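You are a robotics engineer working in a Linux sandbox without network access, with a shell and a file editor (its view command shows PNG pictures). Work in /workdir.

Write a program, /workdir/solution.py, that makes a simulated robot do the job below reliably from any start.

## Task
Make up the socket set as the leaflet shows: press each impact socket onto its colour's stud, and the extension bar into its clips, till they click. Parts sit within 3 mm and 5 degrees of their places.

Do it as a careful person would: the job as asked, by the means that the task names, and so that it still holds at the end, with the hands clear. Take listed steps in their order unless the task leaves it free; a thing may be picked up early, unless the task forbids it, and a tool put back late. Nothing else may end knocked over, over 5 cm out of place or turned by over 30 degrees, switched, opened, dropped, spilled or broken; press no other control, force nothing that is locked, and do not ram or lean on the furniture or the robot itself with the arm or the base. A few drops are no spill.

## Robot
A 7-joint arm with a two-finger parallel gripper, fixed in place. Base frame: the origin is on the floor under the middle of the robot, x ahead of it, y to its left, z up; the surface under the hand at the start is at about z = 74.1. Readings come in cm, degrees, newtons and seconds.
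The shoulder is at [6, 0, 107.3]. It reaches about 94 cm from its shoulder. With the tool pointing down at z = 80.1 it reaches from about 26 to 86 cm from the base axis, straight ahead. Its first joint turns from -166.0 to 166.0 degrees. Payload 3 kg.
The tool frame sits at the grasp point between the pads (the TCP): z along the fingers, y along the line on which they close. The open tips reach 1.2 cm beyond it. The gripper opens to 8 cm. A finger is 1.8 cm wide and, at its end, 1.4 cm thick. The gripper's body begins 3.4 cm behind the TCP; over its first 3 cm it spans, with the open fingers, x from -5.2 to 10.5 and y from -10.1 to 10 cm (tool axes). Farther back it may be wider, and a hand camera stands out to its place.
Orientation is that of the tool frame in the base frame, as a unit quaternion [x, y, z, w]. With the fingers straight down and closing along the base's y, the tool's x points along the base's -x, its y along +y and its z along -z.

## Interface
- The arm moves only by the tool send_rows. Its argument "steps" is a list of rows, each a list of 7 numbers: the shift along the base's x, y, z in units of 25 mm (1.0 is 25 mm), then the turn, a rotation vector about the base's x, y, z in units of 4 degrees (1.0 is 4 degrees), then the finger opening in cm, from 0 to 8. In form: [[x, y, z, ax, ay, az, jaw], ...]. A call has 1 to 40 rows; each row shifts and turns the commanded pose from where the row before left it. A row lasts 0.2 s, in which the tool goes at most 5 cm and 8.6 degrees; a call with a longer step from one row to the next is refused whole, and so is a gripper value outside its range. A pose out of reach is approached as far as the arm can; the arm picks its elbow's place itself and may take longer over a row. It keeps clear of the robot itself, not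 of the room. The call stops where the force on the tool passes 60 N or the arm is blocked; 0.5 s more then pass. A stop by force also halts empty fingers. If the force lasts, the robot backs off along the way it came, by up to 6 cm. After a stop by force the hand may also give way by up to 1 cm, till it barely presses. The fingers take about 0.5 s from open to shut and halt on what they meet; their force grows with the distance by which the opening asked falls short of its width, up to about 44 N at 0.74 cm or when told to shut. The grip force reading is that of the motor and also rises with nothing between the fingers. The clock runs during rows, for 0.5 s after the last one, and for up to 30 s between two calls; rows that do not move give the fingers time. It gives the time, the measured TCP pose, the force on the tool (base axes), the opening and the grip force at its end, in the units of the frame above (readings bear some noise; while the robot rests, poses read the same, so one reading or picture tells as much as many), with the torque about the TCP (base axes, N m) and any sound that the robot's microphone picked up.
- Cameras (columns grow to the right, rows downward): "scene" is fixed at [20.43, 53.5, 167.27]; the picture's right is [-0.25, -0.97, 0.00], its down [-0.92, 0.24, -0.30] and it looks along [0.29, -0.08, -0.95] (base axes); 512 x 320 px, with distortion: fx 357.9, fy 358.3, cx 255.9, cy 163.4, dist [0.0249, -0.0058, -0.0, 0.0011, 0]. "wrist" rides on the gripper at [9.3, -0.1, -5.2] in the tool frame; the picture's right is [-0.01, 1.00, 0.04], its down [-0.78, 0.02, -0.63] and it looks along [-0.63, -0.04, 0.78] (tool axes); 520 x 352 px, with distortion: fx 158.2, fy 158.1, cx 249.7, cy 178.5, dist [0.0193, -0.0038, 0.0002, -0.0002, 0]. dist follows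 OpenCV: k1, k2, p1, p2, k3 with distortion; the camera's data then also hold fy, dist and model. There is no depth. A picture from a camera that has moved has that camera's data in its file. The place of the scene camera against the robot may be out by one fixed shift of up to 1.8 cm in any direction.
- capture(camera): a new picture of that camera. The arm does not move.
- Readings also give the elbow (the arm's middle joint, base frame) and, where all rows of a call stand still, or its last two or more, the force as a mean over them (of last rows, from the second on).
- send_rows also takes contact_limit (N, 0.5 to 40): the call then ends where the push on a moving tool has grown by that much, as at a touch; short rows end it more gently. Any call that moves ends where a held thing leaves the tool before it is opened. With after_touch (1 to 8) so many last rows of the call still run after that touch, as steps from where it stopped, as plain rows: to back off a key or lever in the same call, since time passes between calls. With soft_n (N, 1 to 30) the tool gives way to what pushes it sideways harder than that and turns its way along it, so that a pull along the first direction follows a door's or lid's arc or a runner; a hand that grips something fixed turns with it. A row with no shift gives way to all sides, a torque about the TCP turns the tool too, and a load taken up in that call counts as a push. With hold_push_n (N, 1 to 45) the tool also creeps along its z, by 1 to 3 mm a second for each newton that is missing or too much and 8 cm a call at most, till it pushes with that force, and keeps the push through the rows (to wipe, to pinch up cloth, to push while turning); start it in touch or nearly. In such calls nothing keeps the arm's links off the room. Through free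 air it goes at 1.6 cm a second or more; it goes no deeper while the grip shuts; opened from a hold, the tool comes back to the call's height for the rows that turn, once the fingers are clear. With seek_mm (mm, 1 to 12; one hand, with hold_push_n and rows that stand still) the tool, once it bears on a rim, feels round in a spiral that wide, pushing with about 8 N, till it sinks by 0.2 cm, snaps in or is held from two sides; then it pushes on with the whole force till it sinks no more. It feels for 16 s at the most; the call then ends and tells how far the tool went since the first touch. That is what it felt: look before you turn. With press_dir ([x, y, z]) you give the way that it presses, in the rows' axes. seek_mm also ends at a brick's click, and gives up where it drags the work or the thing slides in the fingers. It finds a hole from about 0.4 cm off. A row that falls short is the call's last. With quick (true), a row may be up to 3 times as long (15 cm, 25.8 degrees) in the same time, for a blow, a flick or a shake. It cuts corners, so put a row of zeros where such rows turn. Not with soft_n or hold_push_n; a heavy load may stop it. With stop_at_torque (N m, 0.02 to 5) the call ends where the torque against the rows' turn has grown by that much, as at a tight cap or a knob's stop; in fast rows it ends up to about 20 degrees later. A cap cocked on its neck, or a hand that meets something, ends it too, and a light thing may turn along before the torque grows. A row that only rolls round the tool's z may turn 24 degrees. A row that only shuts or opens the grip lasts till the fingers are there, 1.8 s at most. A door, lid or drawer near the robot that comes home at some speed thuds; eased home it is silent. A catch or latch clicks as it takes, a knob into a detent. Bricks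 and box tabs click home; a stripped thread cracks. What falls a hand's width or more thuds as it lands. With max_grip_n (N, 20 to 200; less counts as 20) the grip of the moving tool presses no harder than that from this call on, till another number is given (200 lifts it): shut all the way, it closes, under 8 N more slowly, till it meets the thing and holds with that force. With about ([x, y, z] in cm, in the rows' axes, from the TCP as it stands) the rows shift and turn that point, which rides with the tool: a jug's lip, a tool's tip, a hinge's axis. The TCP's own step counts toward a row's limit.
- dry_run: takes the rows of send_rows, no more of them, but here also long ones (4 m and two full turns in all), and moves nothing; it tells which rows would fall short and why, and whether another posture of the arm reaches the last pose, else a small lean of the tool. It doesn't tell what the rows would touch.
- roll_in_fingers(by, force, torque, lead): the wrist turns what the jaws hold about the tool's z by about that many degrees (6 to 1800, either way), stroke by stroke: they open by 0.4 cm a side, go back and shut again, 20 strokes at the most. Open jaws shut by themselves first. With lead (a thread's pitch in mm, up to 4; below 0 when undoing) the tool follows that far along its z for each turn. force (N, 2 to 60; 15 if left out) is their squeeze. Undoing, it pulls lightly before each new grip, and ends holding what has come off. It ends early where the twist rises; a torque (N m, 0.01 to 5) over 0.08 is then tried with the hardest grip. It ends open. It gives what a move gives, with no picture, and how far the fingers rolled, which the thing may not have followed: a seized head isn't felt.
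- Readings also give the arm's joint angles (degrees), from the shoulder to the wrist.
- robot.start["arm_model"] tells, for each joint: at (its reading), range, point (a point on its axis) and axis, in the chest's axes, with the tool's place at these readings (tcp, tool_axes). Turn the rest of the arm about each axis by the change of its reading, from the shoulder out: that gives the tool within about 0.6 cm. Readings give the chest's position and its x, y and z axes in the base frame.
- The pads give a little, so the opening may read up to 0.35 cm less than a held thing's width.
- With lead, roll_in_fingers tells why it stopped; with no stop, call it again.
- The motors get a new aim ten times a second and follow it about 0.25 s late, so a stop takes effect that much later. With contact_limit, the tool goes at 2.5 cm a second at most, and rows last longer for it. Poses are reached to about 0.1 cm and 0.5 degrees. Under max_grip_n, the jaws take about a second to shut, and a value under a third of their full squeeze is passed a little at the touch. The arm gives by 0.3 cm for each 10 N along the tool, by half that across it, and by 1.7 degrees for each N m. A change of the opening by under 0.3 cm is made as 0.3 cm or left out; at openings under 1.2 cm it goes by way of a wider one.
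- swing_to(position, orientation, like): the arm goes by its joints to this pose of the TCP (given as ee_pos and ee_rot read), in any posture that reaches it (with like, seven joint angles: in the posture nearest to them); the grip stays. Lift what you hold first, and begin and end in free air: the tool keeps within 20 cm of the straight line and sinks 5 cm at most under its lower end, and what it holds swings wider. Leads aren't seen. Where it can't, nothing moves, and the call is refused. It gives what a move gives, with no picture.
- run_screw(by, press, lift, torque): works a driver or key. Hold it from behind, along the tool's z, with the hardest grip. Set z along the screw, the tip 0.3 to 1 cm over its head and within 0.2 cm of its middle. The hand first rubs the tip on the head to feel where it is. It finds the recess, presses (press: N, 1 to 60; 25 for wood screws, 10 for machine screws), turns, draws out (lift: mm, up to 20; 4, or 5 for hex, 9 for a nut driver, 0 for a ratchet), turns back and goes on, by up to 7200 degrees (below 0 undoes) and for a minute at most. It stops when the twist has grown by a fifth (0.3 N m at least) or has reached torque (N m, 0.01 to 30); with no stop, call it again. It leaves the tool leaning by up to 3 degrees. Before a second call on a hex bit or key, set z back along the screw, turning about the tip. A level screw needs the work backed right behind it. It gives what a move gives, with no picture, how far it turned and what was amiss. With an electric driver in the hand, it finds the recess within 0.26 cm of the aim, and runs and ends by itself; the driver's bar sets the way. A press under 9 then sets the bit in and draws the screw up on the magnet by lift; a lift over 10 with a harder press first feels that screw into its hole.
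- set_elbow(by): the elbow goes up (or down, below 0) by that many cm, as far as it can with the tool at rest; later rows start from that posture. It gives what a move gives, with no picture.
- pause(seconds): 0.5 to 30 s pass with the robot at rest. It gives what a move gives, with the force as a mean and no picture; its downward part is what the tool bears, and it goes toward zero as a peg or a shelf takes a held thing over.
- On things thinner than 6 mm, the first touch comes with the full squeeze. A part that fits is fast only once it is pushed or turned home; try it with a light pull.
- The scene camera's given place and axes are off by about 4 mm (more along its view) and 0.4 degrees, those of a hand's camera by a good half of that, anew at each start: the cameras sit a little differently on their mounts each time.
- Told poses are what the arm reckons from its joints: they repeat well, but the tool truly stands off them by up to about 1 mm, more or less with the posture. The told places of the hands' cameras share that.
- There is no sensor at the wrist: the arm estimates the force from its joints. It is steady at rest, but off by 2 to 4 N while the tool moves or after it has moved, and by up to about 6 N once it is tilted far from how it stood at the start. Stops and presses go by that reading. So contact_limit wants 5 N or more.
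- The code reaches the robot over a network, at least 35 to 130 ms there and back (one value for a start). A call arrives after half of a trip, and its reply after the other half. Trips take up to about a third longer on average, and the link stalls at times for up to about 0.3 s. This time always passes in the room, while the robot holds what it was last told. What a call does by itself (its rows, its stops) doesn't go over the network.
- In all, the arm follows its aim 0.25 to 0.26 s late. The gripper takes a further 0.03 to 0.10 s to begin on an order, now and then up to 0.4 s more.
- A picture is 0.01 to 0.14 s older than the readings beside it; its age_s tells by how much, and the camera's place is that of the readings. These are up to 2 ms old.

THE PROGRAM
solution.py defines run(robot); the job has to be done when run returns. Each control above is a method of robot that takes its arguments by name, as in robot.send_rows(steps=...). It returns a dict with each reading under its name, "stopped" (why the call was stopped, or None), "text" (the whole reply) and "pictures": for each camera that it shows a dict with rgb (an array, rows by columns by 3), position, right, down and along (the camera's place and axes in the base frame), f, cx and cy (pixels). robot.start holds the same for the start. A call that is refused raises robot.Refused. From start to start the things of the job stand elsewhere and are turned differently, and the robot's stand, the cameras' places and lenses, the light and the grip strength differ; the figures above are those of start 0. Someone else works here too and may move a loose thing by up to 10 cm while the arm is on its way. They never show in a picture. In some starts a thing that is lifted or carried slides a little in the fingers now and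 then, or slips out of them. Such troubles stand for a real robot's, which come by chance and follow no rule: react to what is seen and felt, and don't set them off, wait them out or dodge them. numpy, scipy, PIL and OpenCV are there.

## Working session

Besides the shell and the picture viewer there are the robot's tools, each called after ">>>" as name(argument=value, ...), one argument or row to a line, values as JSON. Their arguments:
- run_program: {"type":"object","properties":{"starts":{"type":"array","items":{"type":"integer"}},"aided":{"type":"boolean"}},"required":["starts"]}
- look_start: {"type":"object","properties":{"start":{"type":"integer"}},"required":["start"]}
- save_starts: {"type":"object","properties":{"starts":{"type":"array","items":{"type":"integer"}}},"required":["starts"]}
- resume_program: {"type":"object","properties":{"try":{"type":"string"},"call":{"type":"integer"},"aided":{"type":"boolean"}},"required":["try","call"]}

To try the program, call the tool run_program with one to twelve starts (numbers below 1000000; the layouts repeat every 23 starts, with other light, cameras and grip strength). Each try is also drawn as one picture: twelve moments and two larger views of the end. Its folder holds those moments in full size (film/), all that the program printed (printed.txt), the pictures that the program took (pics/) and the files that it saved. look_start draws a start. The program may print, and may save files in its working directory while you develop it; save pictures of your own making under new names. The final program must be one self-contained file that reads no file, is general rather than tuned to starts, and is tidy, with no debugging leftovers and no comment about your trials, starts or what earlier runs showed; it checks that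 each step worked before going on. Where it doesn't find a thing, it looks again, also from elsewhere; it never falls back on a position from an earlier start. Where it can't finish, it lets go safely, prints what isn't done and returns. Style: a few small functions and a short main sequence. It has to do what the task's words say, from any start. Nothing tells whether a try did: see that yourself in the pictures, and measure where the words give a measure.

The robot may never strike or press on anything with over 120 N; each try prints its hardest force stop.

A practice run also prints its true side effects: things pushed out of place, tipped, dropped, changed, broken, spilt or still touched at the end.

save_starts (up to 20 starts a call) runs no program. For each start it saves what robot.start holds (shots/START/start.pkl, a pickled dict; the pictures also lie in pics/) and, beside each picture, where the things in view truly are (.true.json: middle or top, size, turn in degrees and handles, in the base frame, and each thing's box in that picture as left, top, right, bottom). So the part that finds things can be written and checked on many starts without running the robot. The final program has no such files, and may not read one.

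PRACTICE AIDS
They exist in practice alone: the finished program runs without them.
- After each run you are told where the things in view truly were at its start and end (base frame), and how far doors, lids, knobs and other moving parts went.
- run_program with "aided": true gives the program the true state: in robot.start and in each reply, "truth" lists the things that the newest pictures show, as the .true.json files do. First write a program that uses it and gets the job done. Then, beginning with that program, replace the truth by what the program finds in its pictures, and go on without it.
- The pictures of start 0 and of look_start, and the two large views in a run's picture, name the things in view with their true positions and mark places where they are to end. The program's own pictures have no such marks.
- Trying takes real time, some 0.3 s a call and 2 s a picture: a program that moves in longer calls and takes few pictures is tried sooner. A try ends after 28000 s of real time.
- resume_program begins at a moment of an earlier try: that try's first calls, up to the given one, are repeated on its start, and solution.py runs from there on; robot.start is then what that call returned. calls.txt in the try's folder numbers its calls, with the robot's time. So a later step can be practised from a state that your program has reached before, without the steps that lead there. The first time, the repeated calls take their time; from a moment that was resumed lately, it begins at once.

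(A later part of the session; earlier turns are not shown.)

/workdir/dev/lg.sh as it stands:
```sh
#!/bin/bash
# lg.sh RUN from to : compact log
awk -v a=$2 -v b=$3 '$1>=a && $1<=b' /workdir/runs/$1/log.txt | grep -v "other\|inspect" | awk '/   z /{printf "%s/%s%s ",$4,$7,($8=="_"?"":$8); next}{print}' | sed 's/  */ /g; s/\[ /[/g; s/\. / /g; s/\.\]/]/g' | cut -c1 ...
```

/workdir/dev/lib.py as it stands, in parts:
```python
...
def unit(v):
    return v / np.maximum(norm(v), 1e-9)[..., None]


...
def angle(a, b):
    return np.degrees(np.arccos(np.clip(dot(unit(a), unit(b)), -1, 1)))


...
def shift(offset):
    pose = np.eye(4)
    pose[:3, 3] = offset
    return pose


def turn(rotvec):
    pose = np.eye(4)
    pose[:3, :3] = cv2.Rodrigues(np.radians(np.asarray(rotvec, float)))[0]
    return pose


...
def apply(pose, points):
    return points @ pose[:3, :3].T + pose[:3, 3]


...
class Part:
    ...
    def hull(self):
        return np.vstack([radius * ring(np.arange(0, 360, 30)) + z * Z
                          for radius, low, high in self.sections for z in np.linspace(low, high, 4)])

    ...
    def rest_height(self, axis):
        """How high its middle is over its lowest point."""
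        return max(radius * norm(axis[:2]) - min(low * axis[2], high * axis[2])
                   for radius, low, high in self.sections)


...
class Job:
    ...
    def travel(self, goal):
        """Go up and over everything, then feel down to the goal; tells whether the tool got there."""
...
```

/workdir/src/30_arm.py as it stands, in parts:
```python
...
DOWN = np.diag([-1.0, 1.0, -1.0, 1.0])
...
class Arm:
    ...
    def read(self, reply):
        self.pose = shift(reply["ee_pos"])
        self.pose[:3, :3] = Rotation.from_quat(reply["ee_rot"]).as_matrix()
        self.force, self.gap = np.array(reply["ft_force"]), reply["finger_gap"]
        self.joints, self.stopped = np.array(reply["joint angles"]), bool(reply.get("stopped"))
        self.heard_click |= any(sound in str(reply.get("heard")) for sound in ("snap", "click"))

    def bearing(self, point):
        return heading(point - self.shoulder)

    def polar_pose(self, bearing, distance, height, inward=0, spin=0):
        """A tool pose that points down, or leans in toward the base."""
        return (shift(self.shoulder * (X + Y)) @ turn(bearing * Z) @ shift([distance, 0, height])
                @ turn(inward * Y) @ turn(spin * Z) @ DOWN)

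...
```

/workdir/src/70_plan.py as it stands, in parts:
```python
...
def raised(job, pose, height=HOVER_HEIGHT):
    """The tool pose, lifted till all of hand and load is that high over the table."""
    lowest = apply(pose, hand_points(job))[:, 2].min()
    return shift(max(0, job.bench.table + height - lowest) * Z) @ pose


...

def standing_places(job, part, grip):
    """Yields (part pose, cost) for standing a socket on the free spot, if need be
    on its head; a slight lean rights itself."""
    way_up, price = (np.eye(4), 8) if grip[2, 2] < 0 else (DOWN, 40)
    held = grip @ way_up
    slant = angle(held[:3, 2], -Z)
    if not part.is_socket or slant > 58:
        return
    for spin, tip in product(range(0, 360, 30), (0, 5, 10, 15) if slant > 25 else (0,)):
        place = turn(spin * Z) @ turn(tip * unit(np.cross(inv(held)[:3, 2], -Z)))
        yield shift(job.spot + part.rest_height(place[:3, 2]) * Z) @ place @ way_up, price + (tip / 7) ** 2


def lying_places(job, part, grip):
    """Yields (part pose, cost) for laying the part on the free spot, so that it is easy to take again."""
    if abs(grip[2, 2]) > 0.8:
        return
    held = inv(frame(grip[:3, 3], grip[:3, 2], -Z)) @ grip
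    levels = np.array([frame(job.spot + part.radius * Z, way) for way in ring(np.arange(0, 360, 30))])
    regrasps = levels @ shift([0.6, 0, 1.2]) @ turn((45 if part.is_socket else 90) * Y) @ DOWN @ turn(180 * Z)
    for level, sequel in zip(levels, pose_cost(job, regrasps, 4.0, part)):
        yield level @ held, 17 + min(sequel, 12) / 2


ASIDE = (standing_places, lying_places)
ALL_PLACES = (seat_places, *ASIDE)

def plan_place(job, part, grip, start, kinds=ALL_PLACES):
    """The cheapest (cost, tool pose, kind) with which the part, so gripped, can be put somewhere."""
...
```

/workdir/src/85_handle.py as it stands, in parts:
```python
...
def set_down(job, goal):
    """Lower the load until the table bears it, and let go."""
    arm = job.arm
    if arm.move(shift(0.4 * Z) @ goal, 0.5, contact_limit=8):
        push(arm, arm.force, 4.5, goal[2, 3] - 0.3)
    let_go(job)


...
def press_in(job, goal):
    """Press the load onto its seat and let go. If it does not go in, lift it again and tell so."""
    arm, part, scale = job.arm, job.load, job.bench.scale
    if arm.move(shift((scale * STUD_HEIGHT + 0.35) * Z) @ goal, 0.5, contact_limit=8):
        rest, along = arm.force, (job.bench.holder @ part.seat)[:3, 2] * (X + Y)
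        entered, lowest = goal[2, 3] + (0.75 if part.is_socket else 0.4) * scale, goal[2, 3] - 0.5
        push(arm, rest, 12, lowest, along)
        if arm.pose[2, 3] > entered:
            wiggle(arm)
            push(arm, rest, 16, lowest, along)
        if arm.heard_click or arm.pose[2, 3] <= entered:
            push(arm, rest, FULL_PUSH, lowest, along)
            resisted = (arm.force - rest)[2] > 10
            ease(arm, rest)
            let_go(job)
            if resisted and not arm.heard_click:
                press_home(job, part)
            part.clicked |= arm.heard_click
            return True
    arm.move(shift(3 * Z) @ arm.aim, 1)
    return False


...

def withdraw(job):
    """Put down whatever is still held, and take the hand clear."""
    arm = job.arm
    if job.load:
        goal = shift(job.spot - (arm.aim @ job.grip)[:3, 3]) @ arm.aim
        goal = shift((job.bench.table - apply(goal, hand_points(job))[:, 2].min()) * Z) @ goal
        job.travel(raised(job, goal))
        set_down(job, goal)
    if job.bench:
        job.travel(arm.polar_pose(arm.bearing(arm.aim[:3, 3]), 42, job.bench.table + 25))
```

```bash
cd /workdir && cat src/00_head.py src/10_geometry.py src/20_kit.py src/30_arm.py; cat dev/log.py dev/drop.py dev/ev.sh
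```

```text
"""Make up the socket set: each socket onto its colour's stud, then the bar into its clips."""
from collections import Counter, namedtuple
from contextlib import suppress
from copy import copy
from itertools import product
from operator import itemgetter

import cv2
import numpy as np
from numpy.linalg import inv
from scipy import ndimage
from scipy.spatial.transform import Rotation


class CannotFinish(Exception):
    """The job cannot go on; the message says why."""
# ---------------------------------------------------------------- geometry
# Poses are 4 x 4 matrices; lengths are in cm and angles in degrees.

X, Y, Z = np.eye(3)
first = itemgetter(0)


def norm(v):
    return np.linalg.norm(v, axis=-1)


def unit(v):
    return v / np.maximum(norm(v), 1e-9)[..., None]


def dot(a, b):
    return np.sum(a * b, -1)


def angle(a, b):
    return np.degrees(np.arccos(np.clip(dot(unit(a), unit(b)), -1, 1)))


def angle_round(axis, start, end):
    return np.degrees(np.arctan2(dot(np.cross(start, end), axis), dot(start, end)))


def heading(v):
    return np.degrees(np.arctan2(v[..., 1], v[..., 0]))


def wrap(degrees, period=360):
    return (degrees + period / 2) % period - period / 2


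def ring(degrees):
    """Level unit vectors with these headings."""
    a = np.radians(degrees)
    return np.stack([np.cos(a), np.sin(a), np.zeros_like(a)], -1)


def ramp(value, zero, one):
    return np.clip((value - zero) / (one - zero), 0, 1)


def shift(offset):
    pose = np.eye(4)
    pose[:3, 3] = offset
    return pose


def turn(rotvec):
    pose = np.eye(4)
    pose[:3, :3] = cv2.Rodrigues(np.radians(np.asarray(rotvec, float)))[0]
    return pose


def turn_of(pose):
    return Rotation.from_matrix(pose[..., :3, :3]).as_rotvec(degrees=True)


def lean(start, end):
    """The shortest turn that takes one direction to another."""
    return turn(unit(np.cross(start, end)) * angle(start, end))


def frame(origin, z, x=Z):
    """The pose with this z axis whose x axis is nearest to the given one."""
    z = unit(z)
    y = np.cross(z, x)
    y = unit(y if norm(y) > 1e-6 else np.cross(z, X))
    pose = shift(origin)
    pose[:3, :3] = np.column_stack([np.cross(y, z), y, z])
    return pose


def apply(pose, points):
    return points @ pose[:3, :3].T + pose[:3, 3]


def apply_each(poses, points):
    return points @ poses[:, :3, :3].transpose(0, 2, 1) + poses[:, None, :3, 3]


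def grid(xs, ys, zs):
    return np.stack(np.meshgrid(xs, ys, zs, indexing="ij"), -1).reshape(-1, 3).astype(float)
# ---------------------------------------------------------------- the kit
# Nominal measures; the kit's actual scale is measured on the holder. The holder's frame
# lies in the middle of its top, x along the rows, y toward the row of large sockets.

Colour = namedtuple("Colour", "hue spread saturation")
WHITE = Colour(0, 180, 0)
SOCKETS = {  # by size in mm, in the leaflet's order: radius, length, stud's x and y, colour
    24: (1.72, 4.0, -2.9, 5.4, Colour(88, 32, 0.42)),  # green
    22: (1.58, 3.8, -8.7, 5.4, Colour(1, 11, 0.8)),  # orange
    30: (2.12, 4.0, 8.7, 5.4, Colour(-47, 20, 0.27)),  # pink
    27: (1.92, 4.0, 2.9, 5.4, Colour(-93, 28, 0.27)),  # purple
    17: (1.25, 3.8, -2.9, -0.4, Colour(27, 12, 0.8)),  # yellow
    15: (1.22, 3.8, -8.7, -0.4, WHITE),
    21: (1.51, 3.8, 8.7, -0.4, Colour(183, 25, 0.4)),  # blue
    19: (1.38, 3.8, 2.9, -0.4, Colour(-25, 15, 0.65)),  # red
}
TABLE_COLOUR = Colour(110, 55, 0.08)
BOARD_COLOUR = Colour(9, 15, 0.22)
DISC_MARGIN = 0.33  # a stud's coloured disc is this much wider than its socket
PLATE = np.array([23.7, 16.8, 1.45])
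STUD_HEIGHT = 1.3
SQUARE = 0.65  # half the width of a stud, and of a square hole
BOARD_HEIGHT = 0.92
BAND = np.array([1.94, 3.18])  # the edges of a socket's coloured band, from the end with the square hole
BAR_SECTIONS = [(1.2, -7.0, -4.6), (0.8, -4.6, 5.7), (0.66, 5.7, 7.0)]  # radius, from, to
BAR_SEAT = np.array([0, -5.8, 1.6])
HOLDER_BOXES = ([((0, 0, -PLATE[2] / 2), PLATE / 2)]  # middles and half sizes
                + [((x, -5.8, 1.1), (0.6, 1.3, 1.1)) for x in (-2.5, 2.5)]
                + [((x, y, 0), (SQUARE, SQUARE, STUD_HEIGHT)) for _, _, x, y, _ in SOCKETS.values()])


def solid_gap(*gaps):
    """Signed distance from a solid, given the distances from its crossed slabs."""
    outside = np.sqrt(sum(np.maximum(gap, 0) ** 2 for gap in gaps))
    return outside + np.minimum(np.maximum.reduce(gaps), 0)


class Part:
    """A socket or the bar. Its frame lies in its middle: z points away from the end with
    the square hole, x at one of that hole's flats."""

    def __init__(self, name, sections, ends, seat, colour=None, band=None):
        self.name, self.sections, self.seat, self.colour, self.band = name, sections, seat, colour, band
        self.ends = ends  # the polygon on each end: number of flats, and half the width across them
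        self.is_socket = colour is not None
        self.radius, self.length = sections[:, 0].max(), 2 * sections[-1, 2]
        self.pose = None  # where it is thought to lie
        self.leads = []  # other poses at which it seemed to show, the likeliest first
        self.misses, self.failed_grasps = 0, []  # since it was last in the fingers
        self.clicked = False

    def gap(self, pose, points):
        local = apply(inv(pose), points)
        out, z = norm(local[..., :2]), local[..., 2]
        return np.minimum.reduce([solid_gap(out - radius, np.maximum(low - z, z - high))
                                  for radius, low, high in self.sections])

    def hull(self):
        return np.vstack([radius * ring(np.arange(0, 360, 30)) + z * Z
                          for radius, low, high in self.sections for z in np.linspace(low, high, 4)])

    def width(self, grip):
        """How far apart the fingers stand when it has this pose between them."""
        return self.length if abs(grip[1, 2]) > 0.7 else 2 * np.median(self.sections[:, 0])

    def rest_height(self, axis):
        """How high its middle is over its lowest point."""
        return max(radius * norm(axis[:2]) - min(low * axis[2], high * axis[2])
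                   for radius, low, high in self.sections)


def make_parts(scale):
    square = (4, scale * SQUARE)
    sockets = [Part(f"{size} mm socket", scale * np.array([(radius, -length / 2, length / 2)]),
                    (square, (6, scale * size / 20)), shift(scale * np.array([x, y, length / 2])),
                    colour, scale * (BAND - length / 2))
               for size, (radius, length, x, y, colour) in SOCKETS.items()]
    bar = Part("extension bar", scale * np.array(BAR_SECTIONS), (square, square), frame(scale * BAR_SEAT, X))
    return sockets + [bar]
# ---------------------------------------------------------------- the arm

DOWN = np.diag([-1.0, 1.0, -1.0, 1.0])
OPEN = 8.0
LONGEST_SWING = np.array([55, 55, 55, 55, 55, 55, 130])  # for each joint, in one call
Posture = namedtuple("Posture", "joints elbow wrist hinge slack")


def finger_points(jaw, side):
    """Points on one finger, in the tool frame."""
    return np.vstack([grid([-half, 0, half], side * (jaw / 2 + np.array([0, thick])), [z])
                      for z, half, thick in ((1.2, 0.87, 1.4), (0.3, 0.88, 1.65), (-0.6, 0.9, 1.95),
                                             (-1.6, 1.0, 2.3), (-2.7, 1.05, 2.65))])


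def body_points(lens):
    """Points on the gripper's body, its camera and the last link, in the tool frame."""
    across = np.linspace(-1, 1, 13)
    return np.vstack([grid([-1.9, 0, 1.9], 9.2 * across, [-3.4]),
                      grid([-2.3, 2.3], 10.1 * across, [-4.4]),
                      grid([-2.8, 2.8], 10.4 * across[::2], [-7.0, -9.8]),
                      grid([0], [-10.2, 10.2], [-4.4, -7.0]),
                      grid([-5.25, -3.7], [-2.1, 0, 2.1], [-4.65, -8.6]),
                      apply(turn(45 * Z), grid([-9.0], [-2.2, 2.2], [-11.0, -15.0])),
                      grid([4.0, 6.5], [-1.5, 1.5], [-6.0]),
                      lens + grid([-1.2, 0.45], [-1.8, 0, 1.8], [-0.05]),
                      lens + grid([1.5], [-1.8, 0, 1.8], [-1.8, -4.0])]
                     + [5 * ring(np.arange(0, 360, 30)) - z * Z for z in (12, 16, 20, 25)])


class Arm:
    """Moves the tool, and knows what the arm can reach."""

    def __init__(self, robot):
        self.robot = robot
        model = robot.start["arm_model"]
        self.points, tcp = (np.add(model[name], robot.start["chest position"]) for name in ("point", "tcp"))
        self.axes, self.ranges = np.array(model["axis"]), np.array(model["range"])
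        self.shoulder = self.points[0]
        upper, fore, hand = np.diff([self.shoulder, self.points[3], self.points[4], tcp], axis=0)
        self.upper, self.upper_skew = norm(upper), angle(upper, self.axes[2])
        self.fore, self.fore_skew = norm(fore), np.radians(angle(fore, self.axes[4]))
        self.hand_length, self.crank = hand @ self.axes[6], norm(np.cross(hand, self.axes[6]))
        self.jaw, self.heard_click = OPEN, False
        self.read(robot.start)
        self.home, self.home_joints, self.aim = self.pose, self.joints, self.pose

    def read(self, reply):
        self.pose = shift(reply["ee_pos"])
        self.pose[:3, :3] = Rotation.from_quat(reply["ee_rot"]).as_matrix()
        self.force, self.gap = np.array(reply["ft_force"]), reply["finger_gap"]
        self.joints, self.stopped = np.array(reply["joint angles"]), bool(reply.get("stopped"))
        self.heard_click |= any(sound in str(reply.get("heard")) for sound in ("snap", "click"))

    def bearing(self, point):
        return heading(point - self.shoulder)

    def polar_pose(self, bearing, distance, height, inward=0, spin=0):
        """A tool pose that points down, or leans in toward the base."""
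        return (shift(self.shoulder * (X + Y)) @ turn(bearing * Z) @ shift([distance, 0, height])
                @ turn(inward * Y) @ turn(spin * Z) @ DOWN)

    def tool_poses(self, joints):
        """The tool's pose for each of these sets of joint angles."""
        poses = np.tile(self.home, (len(joints), 1, 1))
        for point, axis, changes in reversed(list(zip(self.points, self.axes, (joints - self.home_joints).T))):
            turns = np.array([turn(change * axis) for change in changes])
            poses = shift(point) @ turns @ shift(-point) @ poses
        return poses

    def posture(self, poses):
        """The arm's posture, elbow up, for each of these tool poses. The slack is the reach
        that is left; it is negative where there is no such posture."""
        z = poses[..., :3, 2]
        wrist = top = poses[..., :3, 3] - self.hand_length * z - self.shoulder
        for pace in (1, 1, 0.7, 0.5, 0.5, 0.4, 0.4):
            out, span = unit(wrist * (X + Y)), np.clip(norm(wrist), 10, self.upper + self.fore - 1e-6)
            bend = np.arccos((span ** 2 + self.fore ** 2 - self.upper ** 2) / (2 * span * self.fore))
            slope = (np.arcsin(unit(wrist)[..., 2]) - bend)[..., None]
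            forearm = out * np.cos(slope - self.fore_skew) + Z * np.sin(slope - self.fore_skew)
            left, hinge = np.cross(Z, out), np.cross(forearm, z)
            crank = unit(np.cross(z, hinge * np.sign(dot(hinge, left))[..., None] + 0.03 * left))
            miss = top - self.crank * crank - wrist
            wrist, hinge = wrist + pace * miss, np.cross(crank, z)
        elbow = wrist - self.fore * (out * np.cos(slope) + Z * np.sin(slope))
        lift = angle_round(left, Z, elbow) - self.upper_skew
        joints = np.stack([heading(wrist), lift, 0 * lift, angle_round(left, Z, forearm) - lift,
                           angle_round(forearm, left, hinge), angle_round(hinge, forearm, z),
                           angle_round(z, hinge, poses[..., :3, 1])], -1)
        middle = self.ranges.mean(1)
        slack = np.where(norm(miss) < 0.7, self.upper + self.fore - norm(wrist), -1)
        return Posture(middle + wrap(joints - middle), elbow + self.shoulder, wrist + self.shoulder, hinge, slack)

    def strain(self, poses):
        """A cost that grows toward the limits of the arm and is infinite beyond them."""
        joints, *_, slack = self.posture(poses)
        spare = np.minimum(joints - self.ranges[:, 0], self.ranges[:, 1] - joints).min(-1)
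        cost = (4 * ramp(slack, 2.5, 0) ** 2 + 4 * ramp(slack, 38, 48)
                + 3 * ramp(spare, 25, 5) ** 2 + 4 * ramp(abs(joints[..., 4]), 55, 90))
        return np.where((slack < 0.05) | (slack > 48) | (spare < 5), np.inf, cost)

    def swing(self, joints, goal=None):
        """Turn all joints evenly to these angles, which bring the tool near the goal; tells whether it got there."""
        legs = int(np.max(abs(joints - self.joints) / LONGEST_SWING)) + 1
        stops = np.linspace(self.joints, joints, legs + 1)[1:]
        poses = self.tool_poses(stops)
        poses[-1] = poses[-1] if goal is None else goal
        for stop, pose in zip(stops, poses):
            try:
                reply = self.robot.swing_to(position=pose[:3, 3].tolist(), like=stop.tolist(),
                                            orientation=Rotation.from_matrix(pose[:3, :3]).as_quat().tolist())
                arrived = self.settle(reply, pose)
            except self.robot.Refused:
                arrived = self.move(pose)
            if not arrived:
                return False
        return True

    def carry(self, joints, goal=None):
        """Go the way of a swing, but gently."""
        poses = self.tool_poses(np.linspace(self.joints, joints, 400))
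        steps = inv(poses[:-1]) @ poses[1:]
        rows = np.cumsum(np.maximum(norm(steps[:, :3, 3]) / 2.2, norm(turn_of(steps)) / 6)) // 1
        self.follow(list(poses[np.nonzero(np.diff(rows))[0]]))
        return not self.stopped and self.swing(joints, goal)

    def settle(self, reply, aim):
        """Take in the reply to a move; tells whether the tool went the whole way."""
        self.read(reply)
        arrived = not self.stopped and "out of reach" not in reply["text"]
        self.aim = aim if arrived else self.pose
        return arrived

    def follow(self, poses, **options):
        """Send one row for each pose; tells whether the tool went the whole way."""
        for chunk in (poses[start:start + 40] for start in range(0, len(poses), 40)):
            rows = [np.r_[(b - a)[:3, 3] / 2.5, turn_of(b @ inv(a)) / 4, self.jaw].tolist()
                    for a, b in zip([self.aim] + chunk, chunk)]
            if not self.settle(self.robot.send_rows(steps=rows, **options), chunk[-1]):
                return False
        return True

    def move(self, goal, step=2.0, **options):
        """Go straight to a goal in free air; tells whether the tool got there."""
        way, swivel = (goal - self.aim)[:3, 3], turn_of(inv(self.aim) @ goal)
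        shares = np.linspace(0, 1, int(max(norm(way) / step, norm(swivel) / 6)) + 2)[1:]
        if not self.follow([shift(share * way) @ self.aim @ turn(share * swivel) for share in shares], **options):
            return False
        error = inv(self.aim) @ self.pose  # rows are relative, so the reckoned aim must not drift off the tool
        self.aim = self.aim @ shift(0.4 * error[:3, 3]) @ turn(0.4 * turn_of(error))
        return True

    def set_jaw(self, opening):
        self.jaw = float(min(opening, OPEN))
        self.follow([self.aim] * 2)


# ---- dev logging
import pickle as _pk, time as _tm, traceback as _tb
np.set_printoptions(precision=2,suppress=True,linewidth=200)
_TN={'fifteen':15,'seventeen':17,'nineteen':19,'twenty-one':21,'twenty-two':22,'twenty-four':24,'twenty-seven':27,'thirty':30}
def _tname(t): return 'extension bar' if 'extension' in t['name'] else '%d mm socket'%_TN[t['name'].split('-milli')[0]] if 'impact' in t['name'] else t['name']
_S=dict(n=0,t=0,T={},V=[],job=None,log=None,ev=[])
def _L(*a):
    print('%3d %4.0f'%(_S['n'],_S['t']),*[('%.2f'%x if isinstance(x,(float,np.floating)) else x) for x in a],file=_S['log'],flush=True)
def _E(*a):
    _L('!!',*a); _S['ev'].append('%d:'%_S['n']+' '.join('%.2f'%x if isinstance(x,(float,np.floating)) else str(x) for x in a))
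def _err(name,P):
    t=_S['T'].get(name)
    if P is None: return 'None'
    s='%s ax%s'%(P[:3,3].round(1),P[:3,2])
    return s if t is None else s+' err%s tilt %d'%((P[:3,3]-t['centre']).round(2),t['tilt'])
def _pol(a,P):
    o=P[:3,3]-a.shoulder; l=turn(-heading(o)*Z)@P; t=lean(-Z,l[:3,2])
    return np.array([heading(o),norm(o[:2]),P[2,3],*turn_of(t)[:2],heading((inv(t)@l@DOWN)[:3,0])])
class _Rob:
    def __init__(o,r): o.r=r; o.start=r.start; o.Refused=r.Refused
    def __getattr__(o,k):
        def f(**a):
            try: r=getattr(o.r,k)(**a)
            except o.r.Refused as e: _E('REFUSED',k); _L(str(e)[:300],a if k=='swing_to' else '',_S.get('q')); raise
            if k=='swing_to' and _S['n']>14 and not r.get('stopped') and abs(np.subtract(r['joint angles'],a['like'])).max()>12: _E('posture'); _L(np.round(a['like']),np.round(r['joint angles']))
            _S['n']+=1; _S['t']=r.get('time_s',_S['t']); _S['q']=r.get('joint angles',_S.get('q'))
            if k=='capture':
                _S['T'].update({_tname(t):t for t in r.get('truth') or []})
                if a['camera']=='wrist': _S['V'].append(dict(n=_S['n'],pic={x:y for x,y in r['pictures']['wrist'].items() if x!='rgb'},all=dict(_S['T'])))
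            if r.get('stopped'): _E('slip' if 'left the tool' in str(r['stopped']) else 'STOP '+str(r['stopped']).split(': ')[-1][22:50]); _L(r['text'][:400].replace('\n',' '))
            elif 'out of reach' in r['text']: _E('REACH'); _L('   R',len(a.get('steps',[])),[l for l in r['text'].split('\n') if 'reach' in l],np.array(_S['q']).round())
            if r.get('heard') and r['heard']!='snap': _E('heard',r['heard'])
            if k=='send_rows' and len(a['steps'])==1 and a['steps'][0][2]<-.01: _L('      z',r['ee_pos'][2],*['%.0f'%x for x in r['ft_force']],r.get('heard') or '_',r['ee_pos'][:2])
            return r
        return f
def _wrap(name,after):
    f=globals()[name]
    def g(*a,**k):
        t=_tm.process_time(); r=f(*a,**k); after(r,_tm.process_time()-t,*a,**k); return r
    globals()[name]=g
_look=Job.look
def _lk(j):
    v=_look(j); b=j.bench
    _S['V'][-1].update(q=j.arm.joints,tool=j.arm.pose,gap=j.arm.gap,load=j.load and j.load.name,grip=j.grip,holder=b and b.holder,parts=b and [(p.pose,p.clicked) for p in b.parts]); _L('  look',_pol(j.arm,j.arm.pose).round(),np.array(_S['q']).round(),'gap',j.arm.gap); return v
Job.look=_lk
_wrap('identify',lambda r,t,b,vs,p,near,w=14:(w!=16 or r[0]>.05) and _L('   id' if w!=16 else '     other',p.name[:2],len(vs),float(r[0]),_err(p.name,r[1])))
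_wrap('inspect',lambda r,t,j,p,g:_L(' inspect',p.name[:2],r,t) if r else _E('miss',p.name[:2]))
_wrap('calibrate',lambda r,t,*a:_L('calib',_err('socket holder',r[0]),r[1],_S['job'].camera.error) if r else _E('nocalib'))
_wrap('plan_grasp',lambda r,t,j,p:_L(' grasp',p.name[:2],float(r.cost),'jaw',float(r.jaw),_pol(j.arm,r.pose).round(1),'grip',r.grip[:3,3],r.grip[:3,2],'spot',j.spot,t) if r else _E('nograsp',p.name[:2]))
_wrap('fit_part',lambda r,t,vs,p,P,re,*a,**k:re[0]==0.4 and _L('   pre',float(r[1][0]),(r[0]-P)[:3,3],_err(p.name,P)))
_wrap('pick',lambda r,t,j,p:_L(' picked gap',j.arm.gap,'of',p.width(j.grip)) if r else _E('nopick',p.name[:2]))
_wrap('measure_part',lambda r,t,vs,p,P,*a,**k:'spread' in k and _L('   hand',float(r[1][0]),(r[0]-_S['job'].grip)[:3,3],'ang',angle(r[0][:3,2],_S['job'].grip[:3,2]),'roll',wrap(heading((inv(_S['job'].grip)@r[0])[:3,0]),90),_err(p.name,_S['job'].arm.pose@r[0])))
_wrap('track_holder',lambda r,t,v,P,*a:_L('   holder',float(r[0]),(r[1]-_S['job'].bench.holder)[:2,3],'yaw',heading(r[1][:3,0]),*((r[1][:2,3]-h['centre'][:2],h['yaw']) if (h:=_S['T'].get('socket holder')) else ())))
_wrap('find_holder_again',lambda r,t,j:_E('refind holder'))
_wrap('survey',lambda r,t,j,b:_S['n']>20 and _E('survey'))
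_wrap('press_home',lambda r,t,j,p:_E('press_home',p.name[:2],p.clicked,j.arm.heard_click))
_wrap('set_down',lambda r,t,j,g:_L(' set down',_pol(j.arm,g).round(2)))
_wrap('press_in',lambda r,t,j,g:_L(' pressed',_pol(j.arm,g).round(2)) if r else _E('noentry',float(g[2,3])))
_wrap('deliver',lambda r,t,j:0)
_wrap('wiggle',lambda r,t,a:_L('wiggle'))
_wrap('fit',lambda r,t,j,p:_L('FITTED',p.name,t))
_init=Job.__init__
def _in(j,r): _S['job']=j; _init(j,r)
Job.__init__=_in
_run=run
def run(robot):
    _S['log']=open('log.txt','w')
    try: _run(_Rob(robot))
    except Exception: _L(_tb.format_exc()); raise
    finally:
        j=_S['job']
        if j.bench and _S['T']:
            T={_tname(t):t for t in robot.capture(camera='scene')['truth']}; _S['final']=T; _L('final tilts',[(k[:2],t['tilt']) for k,t in T.items() if t['tilt']>0 and k[0] in '123e'])
        print(" ".join(_S["ev"][:16])); _L('cpu',_tm.process_time())
        if j.bench: j.bench.cells=None
        _pk.dump(dict(V=_S['V'],camera=j.camera.__dict__,ev=_S['ev'],scale=j.bench and j.bench.scale,start={k:v for k,v in robot.start.items() if k!='pictures'},lens=j.lens,final=_S.get('final'),maps=j.bench and dict(barriers=[tuple(x) for x in j.bench.barriers],**{k:getattr(j.bench,k) for k in ('bare','board_distance','foreign_distance')})),open('data.pkl','wb'))

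# ---- dev: open the jaws at a random moment of a carry
_rs=np.random.default_rng(); _carry=Arm.carry; _S['drops']=0
def _c(a,joints,goal=None):
    if goal is not None and abs(joints-a.joints).max()>10 and _rs.random()<(0.35 if _S['job'].load.is_socket else 0.7):
        real=a.robot; frac=_rs.uniform(.2,1.15)
        class W:
            Refused=real.Refused; swing_to=real.swing_to
            def send_rows(o,steps):
                k=min(len(steps),int(frac*len(steps))+2); steps=[s[:6]+[min(a.gap+1.5,8) if i>=k-3 else 0] for i,s in enumerate(steps[:k])]
                r=real.send_rows(steps=steps); r['stopped']='x'; _E('slip*',_S['job'].load.name[:2]); _L(r['text'][:90].replace('\n',' ')); return r
        a.robot=W()
        try: return _carry(a,joints,goal)
        finally: a.robot=real
    return _carry(a,joints,goal)
Arm.carry=_c
#!/bin/bash
# ev.sh NNN : events of all runs of a batch
for d in /workdir/runs/$1_start*; do echo -n "${d##*_start}: "; grep '!!' $d/log.txt | awk '{$2="";$3="";printf "%s;",substr($0,1,50)}' | sed 's/  */ /g'; grep -h "final tilts" $d/log.txt | cut -c22-; done
```

```bash
cd /workdir && python3 - <<'E'
import re
p='src/70_plan.py'; s=open(p).read()
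old=s[s.index('def standing_places'):s.index('def lying_places')]
new='''def standing_places(job, part, grip):
    """Yields (part pose, cost) for standing a socket on the free spot; a slight lean rights itself."""
    slant = angle(grip[:3, 2], -Z)
    if not part.is_socket or slant > 58:
        return
    for spin, tip in product(range(0, 360, 30), (0, 5, 10, 15) if slant > 25 else (0,)):
        place = turn(spin * Z) @ turn(tip * unit(np.cross(inv(grip)[:3, 2], -Z)))
        yield shift(job.spot + part.rest_height(place[:3, 2]) * Z) @ place, 8 + (tip / 7) ** 2


'''
s=s.replace(old,new)
s=s.replace('''ASIDE = (standing_places, lying_places)
''','''def plain_places(job, part, grip):
    """Yields (part pose, cost) for setting the part on the free spot with the tool upright, however it is held."""
    depth = max(apply(grip, part.hull())[:, 2].max(), 1.4)
    for spin in range(0, 360, 30):
        yield shift(job.spot + depth * Z) @ turn(spin * Z) @ DOWN @ grip, 45


ASIDE = (standing_places, lying_places, plain_places)
''')
open(p,'w').write(s)
p='src/85_handle.py'; s=open(p).read()
old=s[s.index('def withdraw'):]
new='''def withdraw(job):
    """Put down whatever is still held, and take the hand clear."""
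    arm = job.arm
    if job.load:
        goal = plan_place(job, job.load, job.grip, arm.aim, ASIDE)[1]
        if goal is None:
            goal = next(plain_places(job, job.load, job.grip))[0] @ inv(job.grip)
        job.travel(raised(job, goal))
        set_down(job, goal)
    if job.bench:
        job.travel(arm.polar_pose(arm.bearing(arm.aim[:3, 3]), 42, job.bench.table + 25))
'''
s=s.replace(old,new)
s=s.replace("(0.75 if part.is_socket else 0.4) * scale","(0.75 if part.is_socket else 0.9) * scale")
open(p,'w').write(s)
E
dev/lg.sh 033_start10 0 2000 150 | grep -n "noentry" ; dev/lg.sh 033_start10 0 2000 170 | grep -B48 -A12 "noentry" | cut -c1-170 | grep -v "other" | head -90
```

```text
248:77.98/10 77.96/14 758 1057 !! noentry 77.27
262:77.99/12 77.98/14 780 1078 !! noentry 77.51
608 856 grasp 21 0.17 jaw 4.69 [20.7 58.5 78.6 1.8 0.9 -47.4] grip [-0 0 1.24] [-0 -0 -1] spot [37.2 42.8 73.96] 0.44
83.12/0 612 862 look [21 59 83 2 1 -47] [20 28 0 119 3 34 45] gap 4.70
612 862 pre 0.84 [-0.01 -0.04 -0.01] [60.7 20.7 77.4] ax[0.03 -0.02 1 ] err[-0.08 0.03 -0.03] tilt 0
615 871 picked gap 3.16 of 3.09
84.16/-2 620 876 look [2 61 84 0 -0 -50] [3 30 -0 113 0 37 50] gap 3.16
621 877 hand 0.95 [-0.12 -0.02 -0.13] ang 1.56 roll -0.22 [67.3 2.3 83 ] ax[-0.01 0.02 1 ] err[-0.06 -0.03 -0.08] tilt 2
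621 877 holder 0.97 [-0.02 -0.06] yaw -92.81 [-0.07 -0.03] -93.00
621 877 holder 0.96 [-0.02 -0.05] yaw -92.82 [-0.07 -0.03] -93.00
83.97/-2 80.05/-1 79.88/-1 79.73/-2 79.56/-2 79.43/-1 79.33/1 79.16/1 79.02/1 79.00/4 78.93/6 78.89/8 78.68/7 78.57/7snap 639 895 pressed [2.21 61.28 78.5 1.49 0.49 -49.8
639 895 FITTED 21 mm socket 17.68
643 899 look [5 44 84 0 0 -47] [4 10 0 148 0 22 46] gap 7.97
643 899 id 19 1 0.16 [50.6 2.5 75.6] ax[-0.27 -0.96 -0 ] err[-0.11 -0.04 0.06] tilt 90
647 904 look [3 44 84 0 0 45] [-0 9 3 150 -1 22 -45] gap 7.97
647 904 id 19 2 0.16 [50.6 2.4 75.5] ax[-0.26 -0.97 -0.01] err[-0.08 -0.07 -0.04] tilt 90
647 904 grasp 19 4.82 jaw 4.42 [1.6 44.3 76 43.8 -13.1 -106.7] grip [0.45 -0 1.3 ] [-0.71 -0 -0.71] spot [37.2 42.8 73.96] 1.65
82.47/0 655 915 look [2 44 81 44 -13 -107] [-10 20 -0 141 77 47 26] gap 4.48
655 915 pre 0.97 [0.02 0.05 -0.03] [50.6 2.4 75.5] ax[-0.26 -0.97 -0.01] err[-0.08 -0.07 -0.04] tilt 90
658 924 picked gap 2.81 of 2.82
85.90/-2 84.33/-1 668 942 look [54 53 84 1 40 179] [50 40 4 94 -1 87 -178] gap 2.81
669 943 hand 0.93 [0.23 0.04 0.04] ang 6.36 roll -7.89 [37.3 42.9 82.9] ax[-0.09 -0.17 0.98] err[0.02 -0.02 -0.13] tilt 4
77.84/-1 77.69/-0 77.50/-2 77.41/0 77.41/6 678 954 set down [54.04 53.31 77.58 -5.77 40.66 -174.49]
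683 960 look [53 54 84 0 0 -179] [48 21 5 129 -3 31 -178] gap 7.99
683 960 id 19 1 0.43 [37.1 42.8 75.8] ax[0.01 -0.02 1 ] err[-0.14 -0.13 -0.23] tilt 0
688 968 look [55 52 86 -0 -15 -0] [56 14 -1 143 0 8 0] gap 7.99
688 968 id 19 2 0.38 [37.1 42.8 75.9] ax[0.02 -0 1 ] err[-0.11 -0.06 -0.09] tilt 0
688 968 grasp 19 0.16 jaw 4.42 [54 52.9 77.1 1.2 0.6 -18.3] grip [0 -0 1.24] [0 0 -1] spot [37.2 42.8 73.96] 0.77
82.32/-1 693 973 look [54 53 82 1 1 -18] [53 23 1 131 2 27 16] gap 4.40
693 973 pre 0.89 [0 -0.01 -0.05] [37.1 42.8 75.9] ax[0.02 -0 1 ] err[-0.11 -0.06 -0.09] tilt 0
696 982 picked gap 2.86 of 2.82
84.16/-1 701 990 look [8 62 84 -0 -0 -40] [8 31 -0 111 0 38 40] gap 2.86
702 992 hand 0.87 [-0.08 -0.01 -0.01] ang 0.90 roll -1.35 [67.6 8.2 82.9] ax[-0 0.02 1 ] err[0.01 -0.02 -0.07] tilt 1
702 992 holder 0.88 [0.02 0.02] yaw -92.70 [-0.05 -0.01] -93.00
702 992 holder 0.88 [0.02 0.02] yaw -92.70 [-0.05 -0.01] -93.00
80.16/-0 80.02/-0 79.83/-0 79.67/0 79.55/1 79.48/2 79.37/3 79.15/3 79.13/4 79.03/8 79.00/8 78.93/11 78.90/13 78.55/10snap 721 1010 pressed [7.65 62.09 78.62 0.89 -0.16 -3
721 1010 FITTED 19 mm socket 7.16
725 1014 look [-11 56 84 -0 -0 -91] [-11 22 0 125 -0 32 91] gap 7.99
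725 1014 id ex 1 0.50 [59.8 -13.6 76.5] ax[0.04 -1 -0.01] err[-0.04 -0.05 -0.15] tilt 10
84.18/1 729 1019 look [-10 52 84 -0 -20 -46] [-3 18 -3 145 21 -2 30] gap 7.99
729 1019 id ex 2 0.62 [59.8 -13.5 76.5] ax[0.05 -1 -0.01] err[-0.02 -0.01 -0.05] tilt 10
729 1019 grasp ex 1.26 jaw 3.24 [-13.9 55.4 77.2 0.4 0.1 -73.2] grip [-0.2 0 0.65] [-1 -0 -0] spot [37.2 42.8 73.96] 0.27
82.20/-0 81.73/2 734 1024 look [-14 55 82 1 0 -73] [-13 26 -1 126 2 29 72] gap 3.27
734 1024 pre 0.97 [0.01 -0.01 -0.02] [59.8 -13.5 76.5] ax[0.05 -1 -0.01] err[-0.02 -0.01 -0.05] tilt 10
737 1033 picked gap 1.59 of 1.64
82.82/-2 742 1039 look [12 57 83 0 1 -104] [12 27 -0 121 0 33 104] gap 1.59
743 1040 hand 0.86 [0.19 -0.06 -0.46] ang 1.89 roll -27.10 [62.2 11.7 82.6] ax[-0.03 -1 -0.03] err[-0.12 0.08 0.23] tilt 9
743 1040 holder 0.91 [-0.03 0.04] yaw -92.77 [-0.08 0.03] -93.00
743 1040 holder 0.91 [-0.03 0.04] yaw -92.77 [-0.08 0.03] -93.00
82.41/-2 78.77/-2 78.61/-2 78.50/-2 78.27/-1 78.20/-2 78.09/1 78.09/6 78.08/7 78.06/11 755 1054 wiggle
77.98/10 77.96/14 758 1057 !! noentry 77.27
82.40/-2 762 1059 look [12 57 82 -1 1 -105] [13 27 -1 121 -2 33 107] gap 1.54
763 1060 hand 0.77 [0.03 -0.07 0.24] ang 1.01 roll -5.87 [62.1 11.5 82 ] ax[-0.05 -1 -0.02] err[-0.18 0.15 0.39] tilt 11
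763 1060 hand 0.80 [-0.43 0.02 0.56] ang 5.01 roll 32.46 [62.2 11.1 81.7] ax[-0.07 -0.99 0.08] err[-0.13 -0.32 0.08] tilt 11
763 1060 hand 0.41 [-0.03 -0.06 -0.26] ang 16.07 roll -6.45 [62.1 11.5 82.5] ax[-0.1 -0.96 -0.27] err[-0.18 0.11 0.89] tilt 11
763 1060 hand 0.78 [0.11 -0.07 0.22] ang 1.03 roll -11.47 [62.1 11.6 82 ] ax[-0.05 -1 -0.02] err[-0.18 0.24 0.41] tilt 11
763 1060 hand 0.85 [-0.14 0.03 0.58] ang 4.94 roll -2.07 [62.2 11.4 81.7] ax[-0.07 -0.99 0.08] err[-0.11 -0.03 0.06] tilt 11
763 1060 hand 0.59 [0.45 -0.13 0.06] ang 16.24 roll 11.50 [62.1 12 82.2] ax[-0.1 -0.96 -0.28] err[-0.22 0.59 0.56] tilt 11
763 1060 hand 0.71 [0.1 -0.07 0.24] ang 0.89 roll -29.78 [62.1 11.6 82 ] ax[-0.05 -1 -0.02] err[-0.19 0.23 0.38] tilt 11
763 1060 hand 0.62 [-0.78 -0.19 1.76] ang 30.05 roll 3.17 [61.9 10.7 80.5] ax[-0.04 -0.87 0.5 ] err[-0.38 -0.69 -1.1 ] tilt 11
763 1060 hand 0.53 [0.08 0.13 1.6 ] ang 23.07 roll -14.39 [62.3 11.6 80.6] ax[-0.04 -0.92 -0.39] err[-0.01 0.16 -0.97] tilt 11
763 1060 holder 0.90 [0 -0.01] yaw -92.74 [-0.08 0.02] -93.00
763 1060 holder 0.92 [0 -0.01] yaw -92.75 [-0.08 0.02] -93.00
78.99/-3 78.94/-2 78.78/-2 78.77/2 78.33/-3 78.26/-2 78.11/-3 78.09/1 78.08/6 78.07/9 78.06/10 777 1076 wiggle
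77.99/12 77.98/14 780 1078 !! noentry 77.51
82.57/-2 784 1081 look [12 57 83 -3 2 -105] [13 27 -1 120 -3 34 109] gap 1.54
785 1082 hand 0.84 [0.07 0.01 0 ] ang 0.71 roll -22.68 [62.2 11.6 82.2] ax[-0.05 -1 -0.01] err[-0.19 0.27 0.35] tilt 11
785 1082 holder 0.91 [-0.02 0.01] yaw -92.75 [-0.1 0.03] -93.00
785 1082 holder 0.92 [-0.02 0.01] yaw -92.75 [-0.1 0.03] -93.00
79.06/-3 79.01/2 78.71/-1 78.54/-2 78.38/-2 78.24/-3 78.14/-3 78.06/-0 78.05/3 78.04/6 78.03/10 799 1097 wiggle
802 1101 pressed [11.49 57.44 77.52 -3.51 0.28 -105.17]
802 1101 FITTED extension bar 5.56
805 1106 final tilts [('15', 1), ('ex', 13)]
805 1106 cpu 87.69
```

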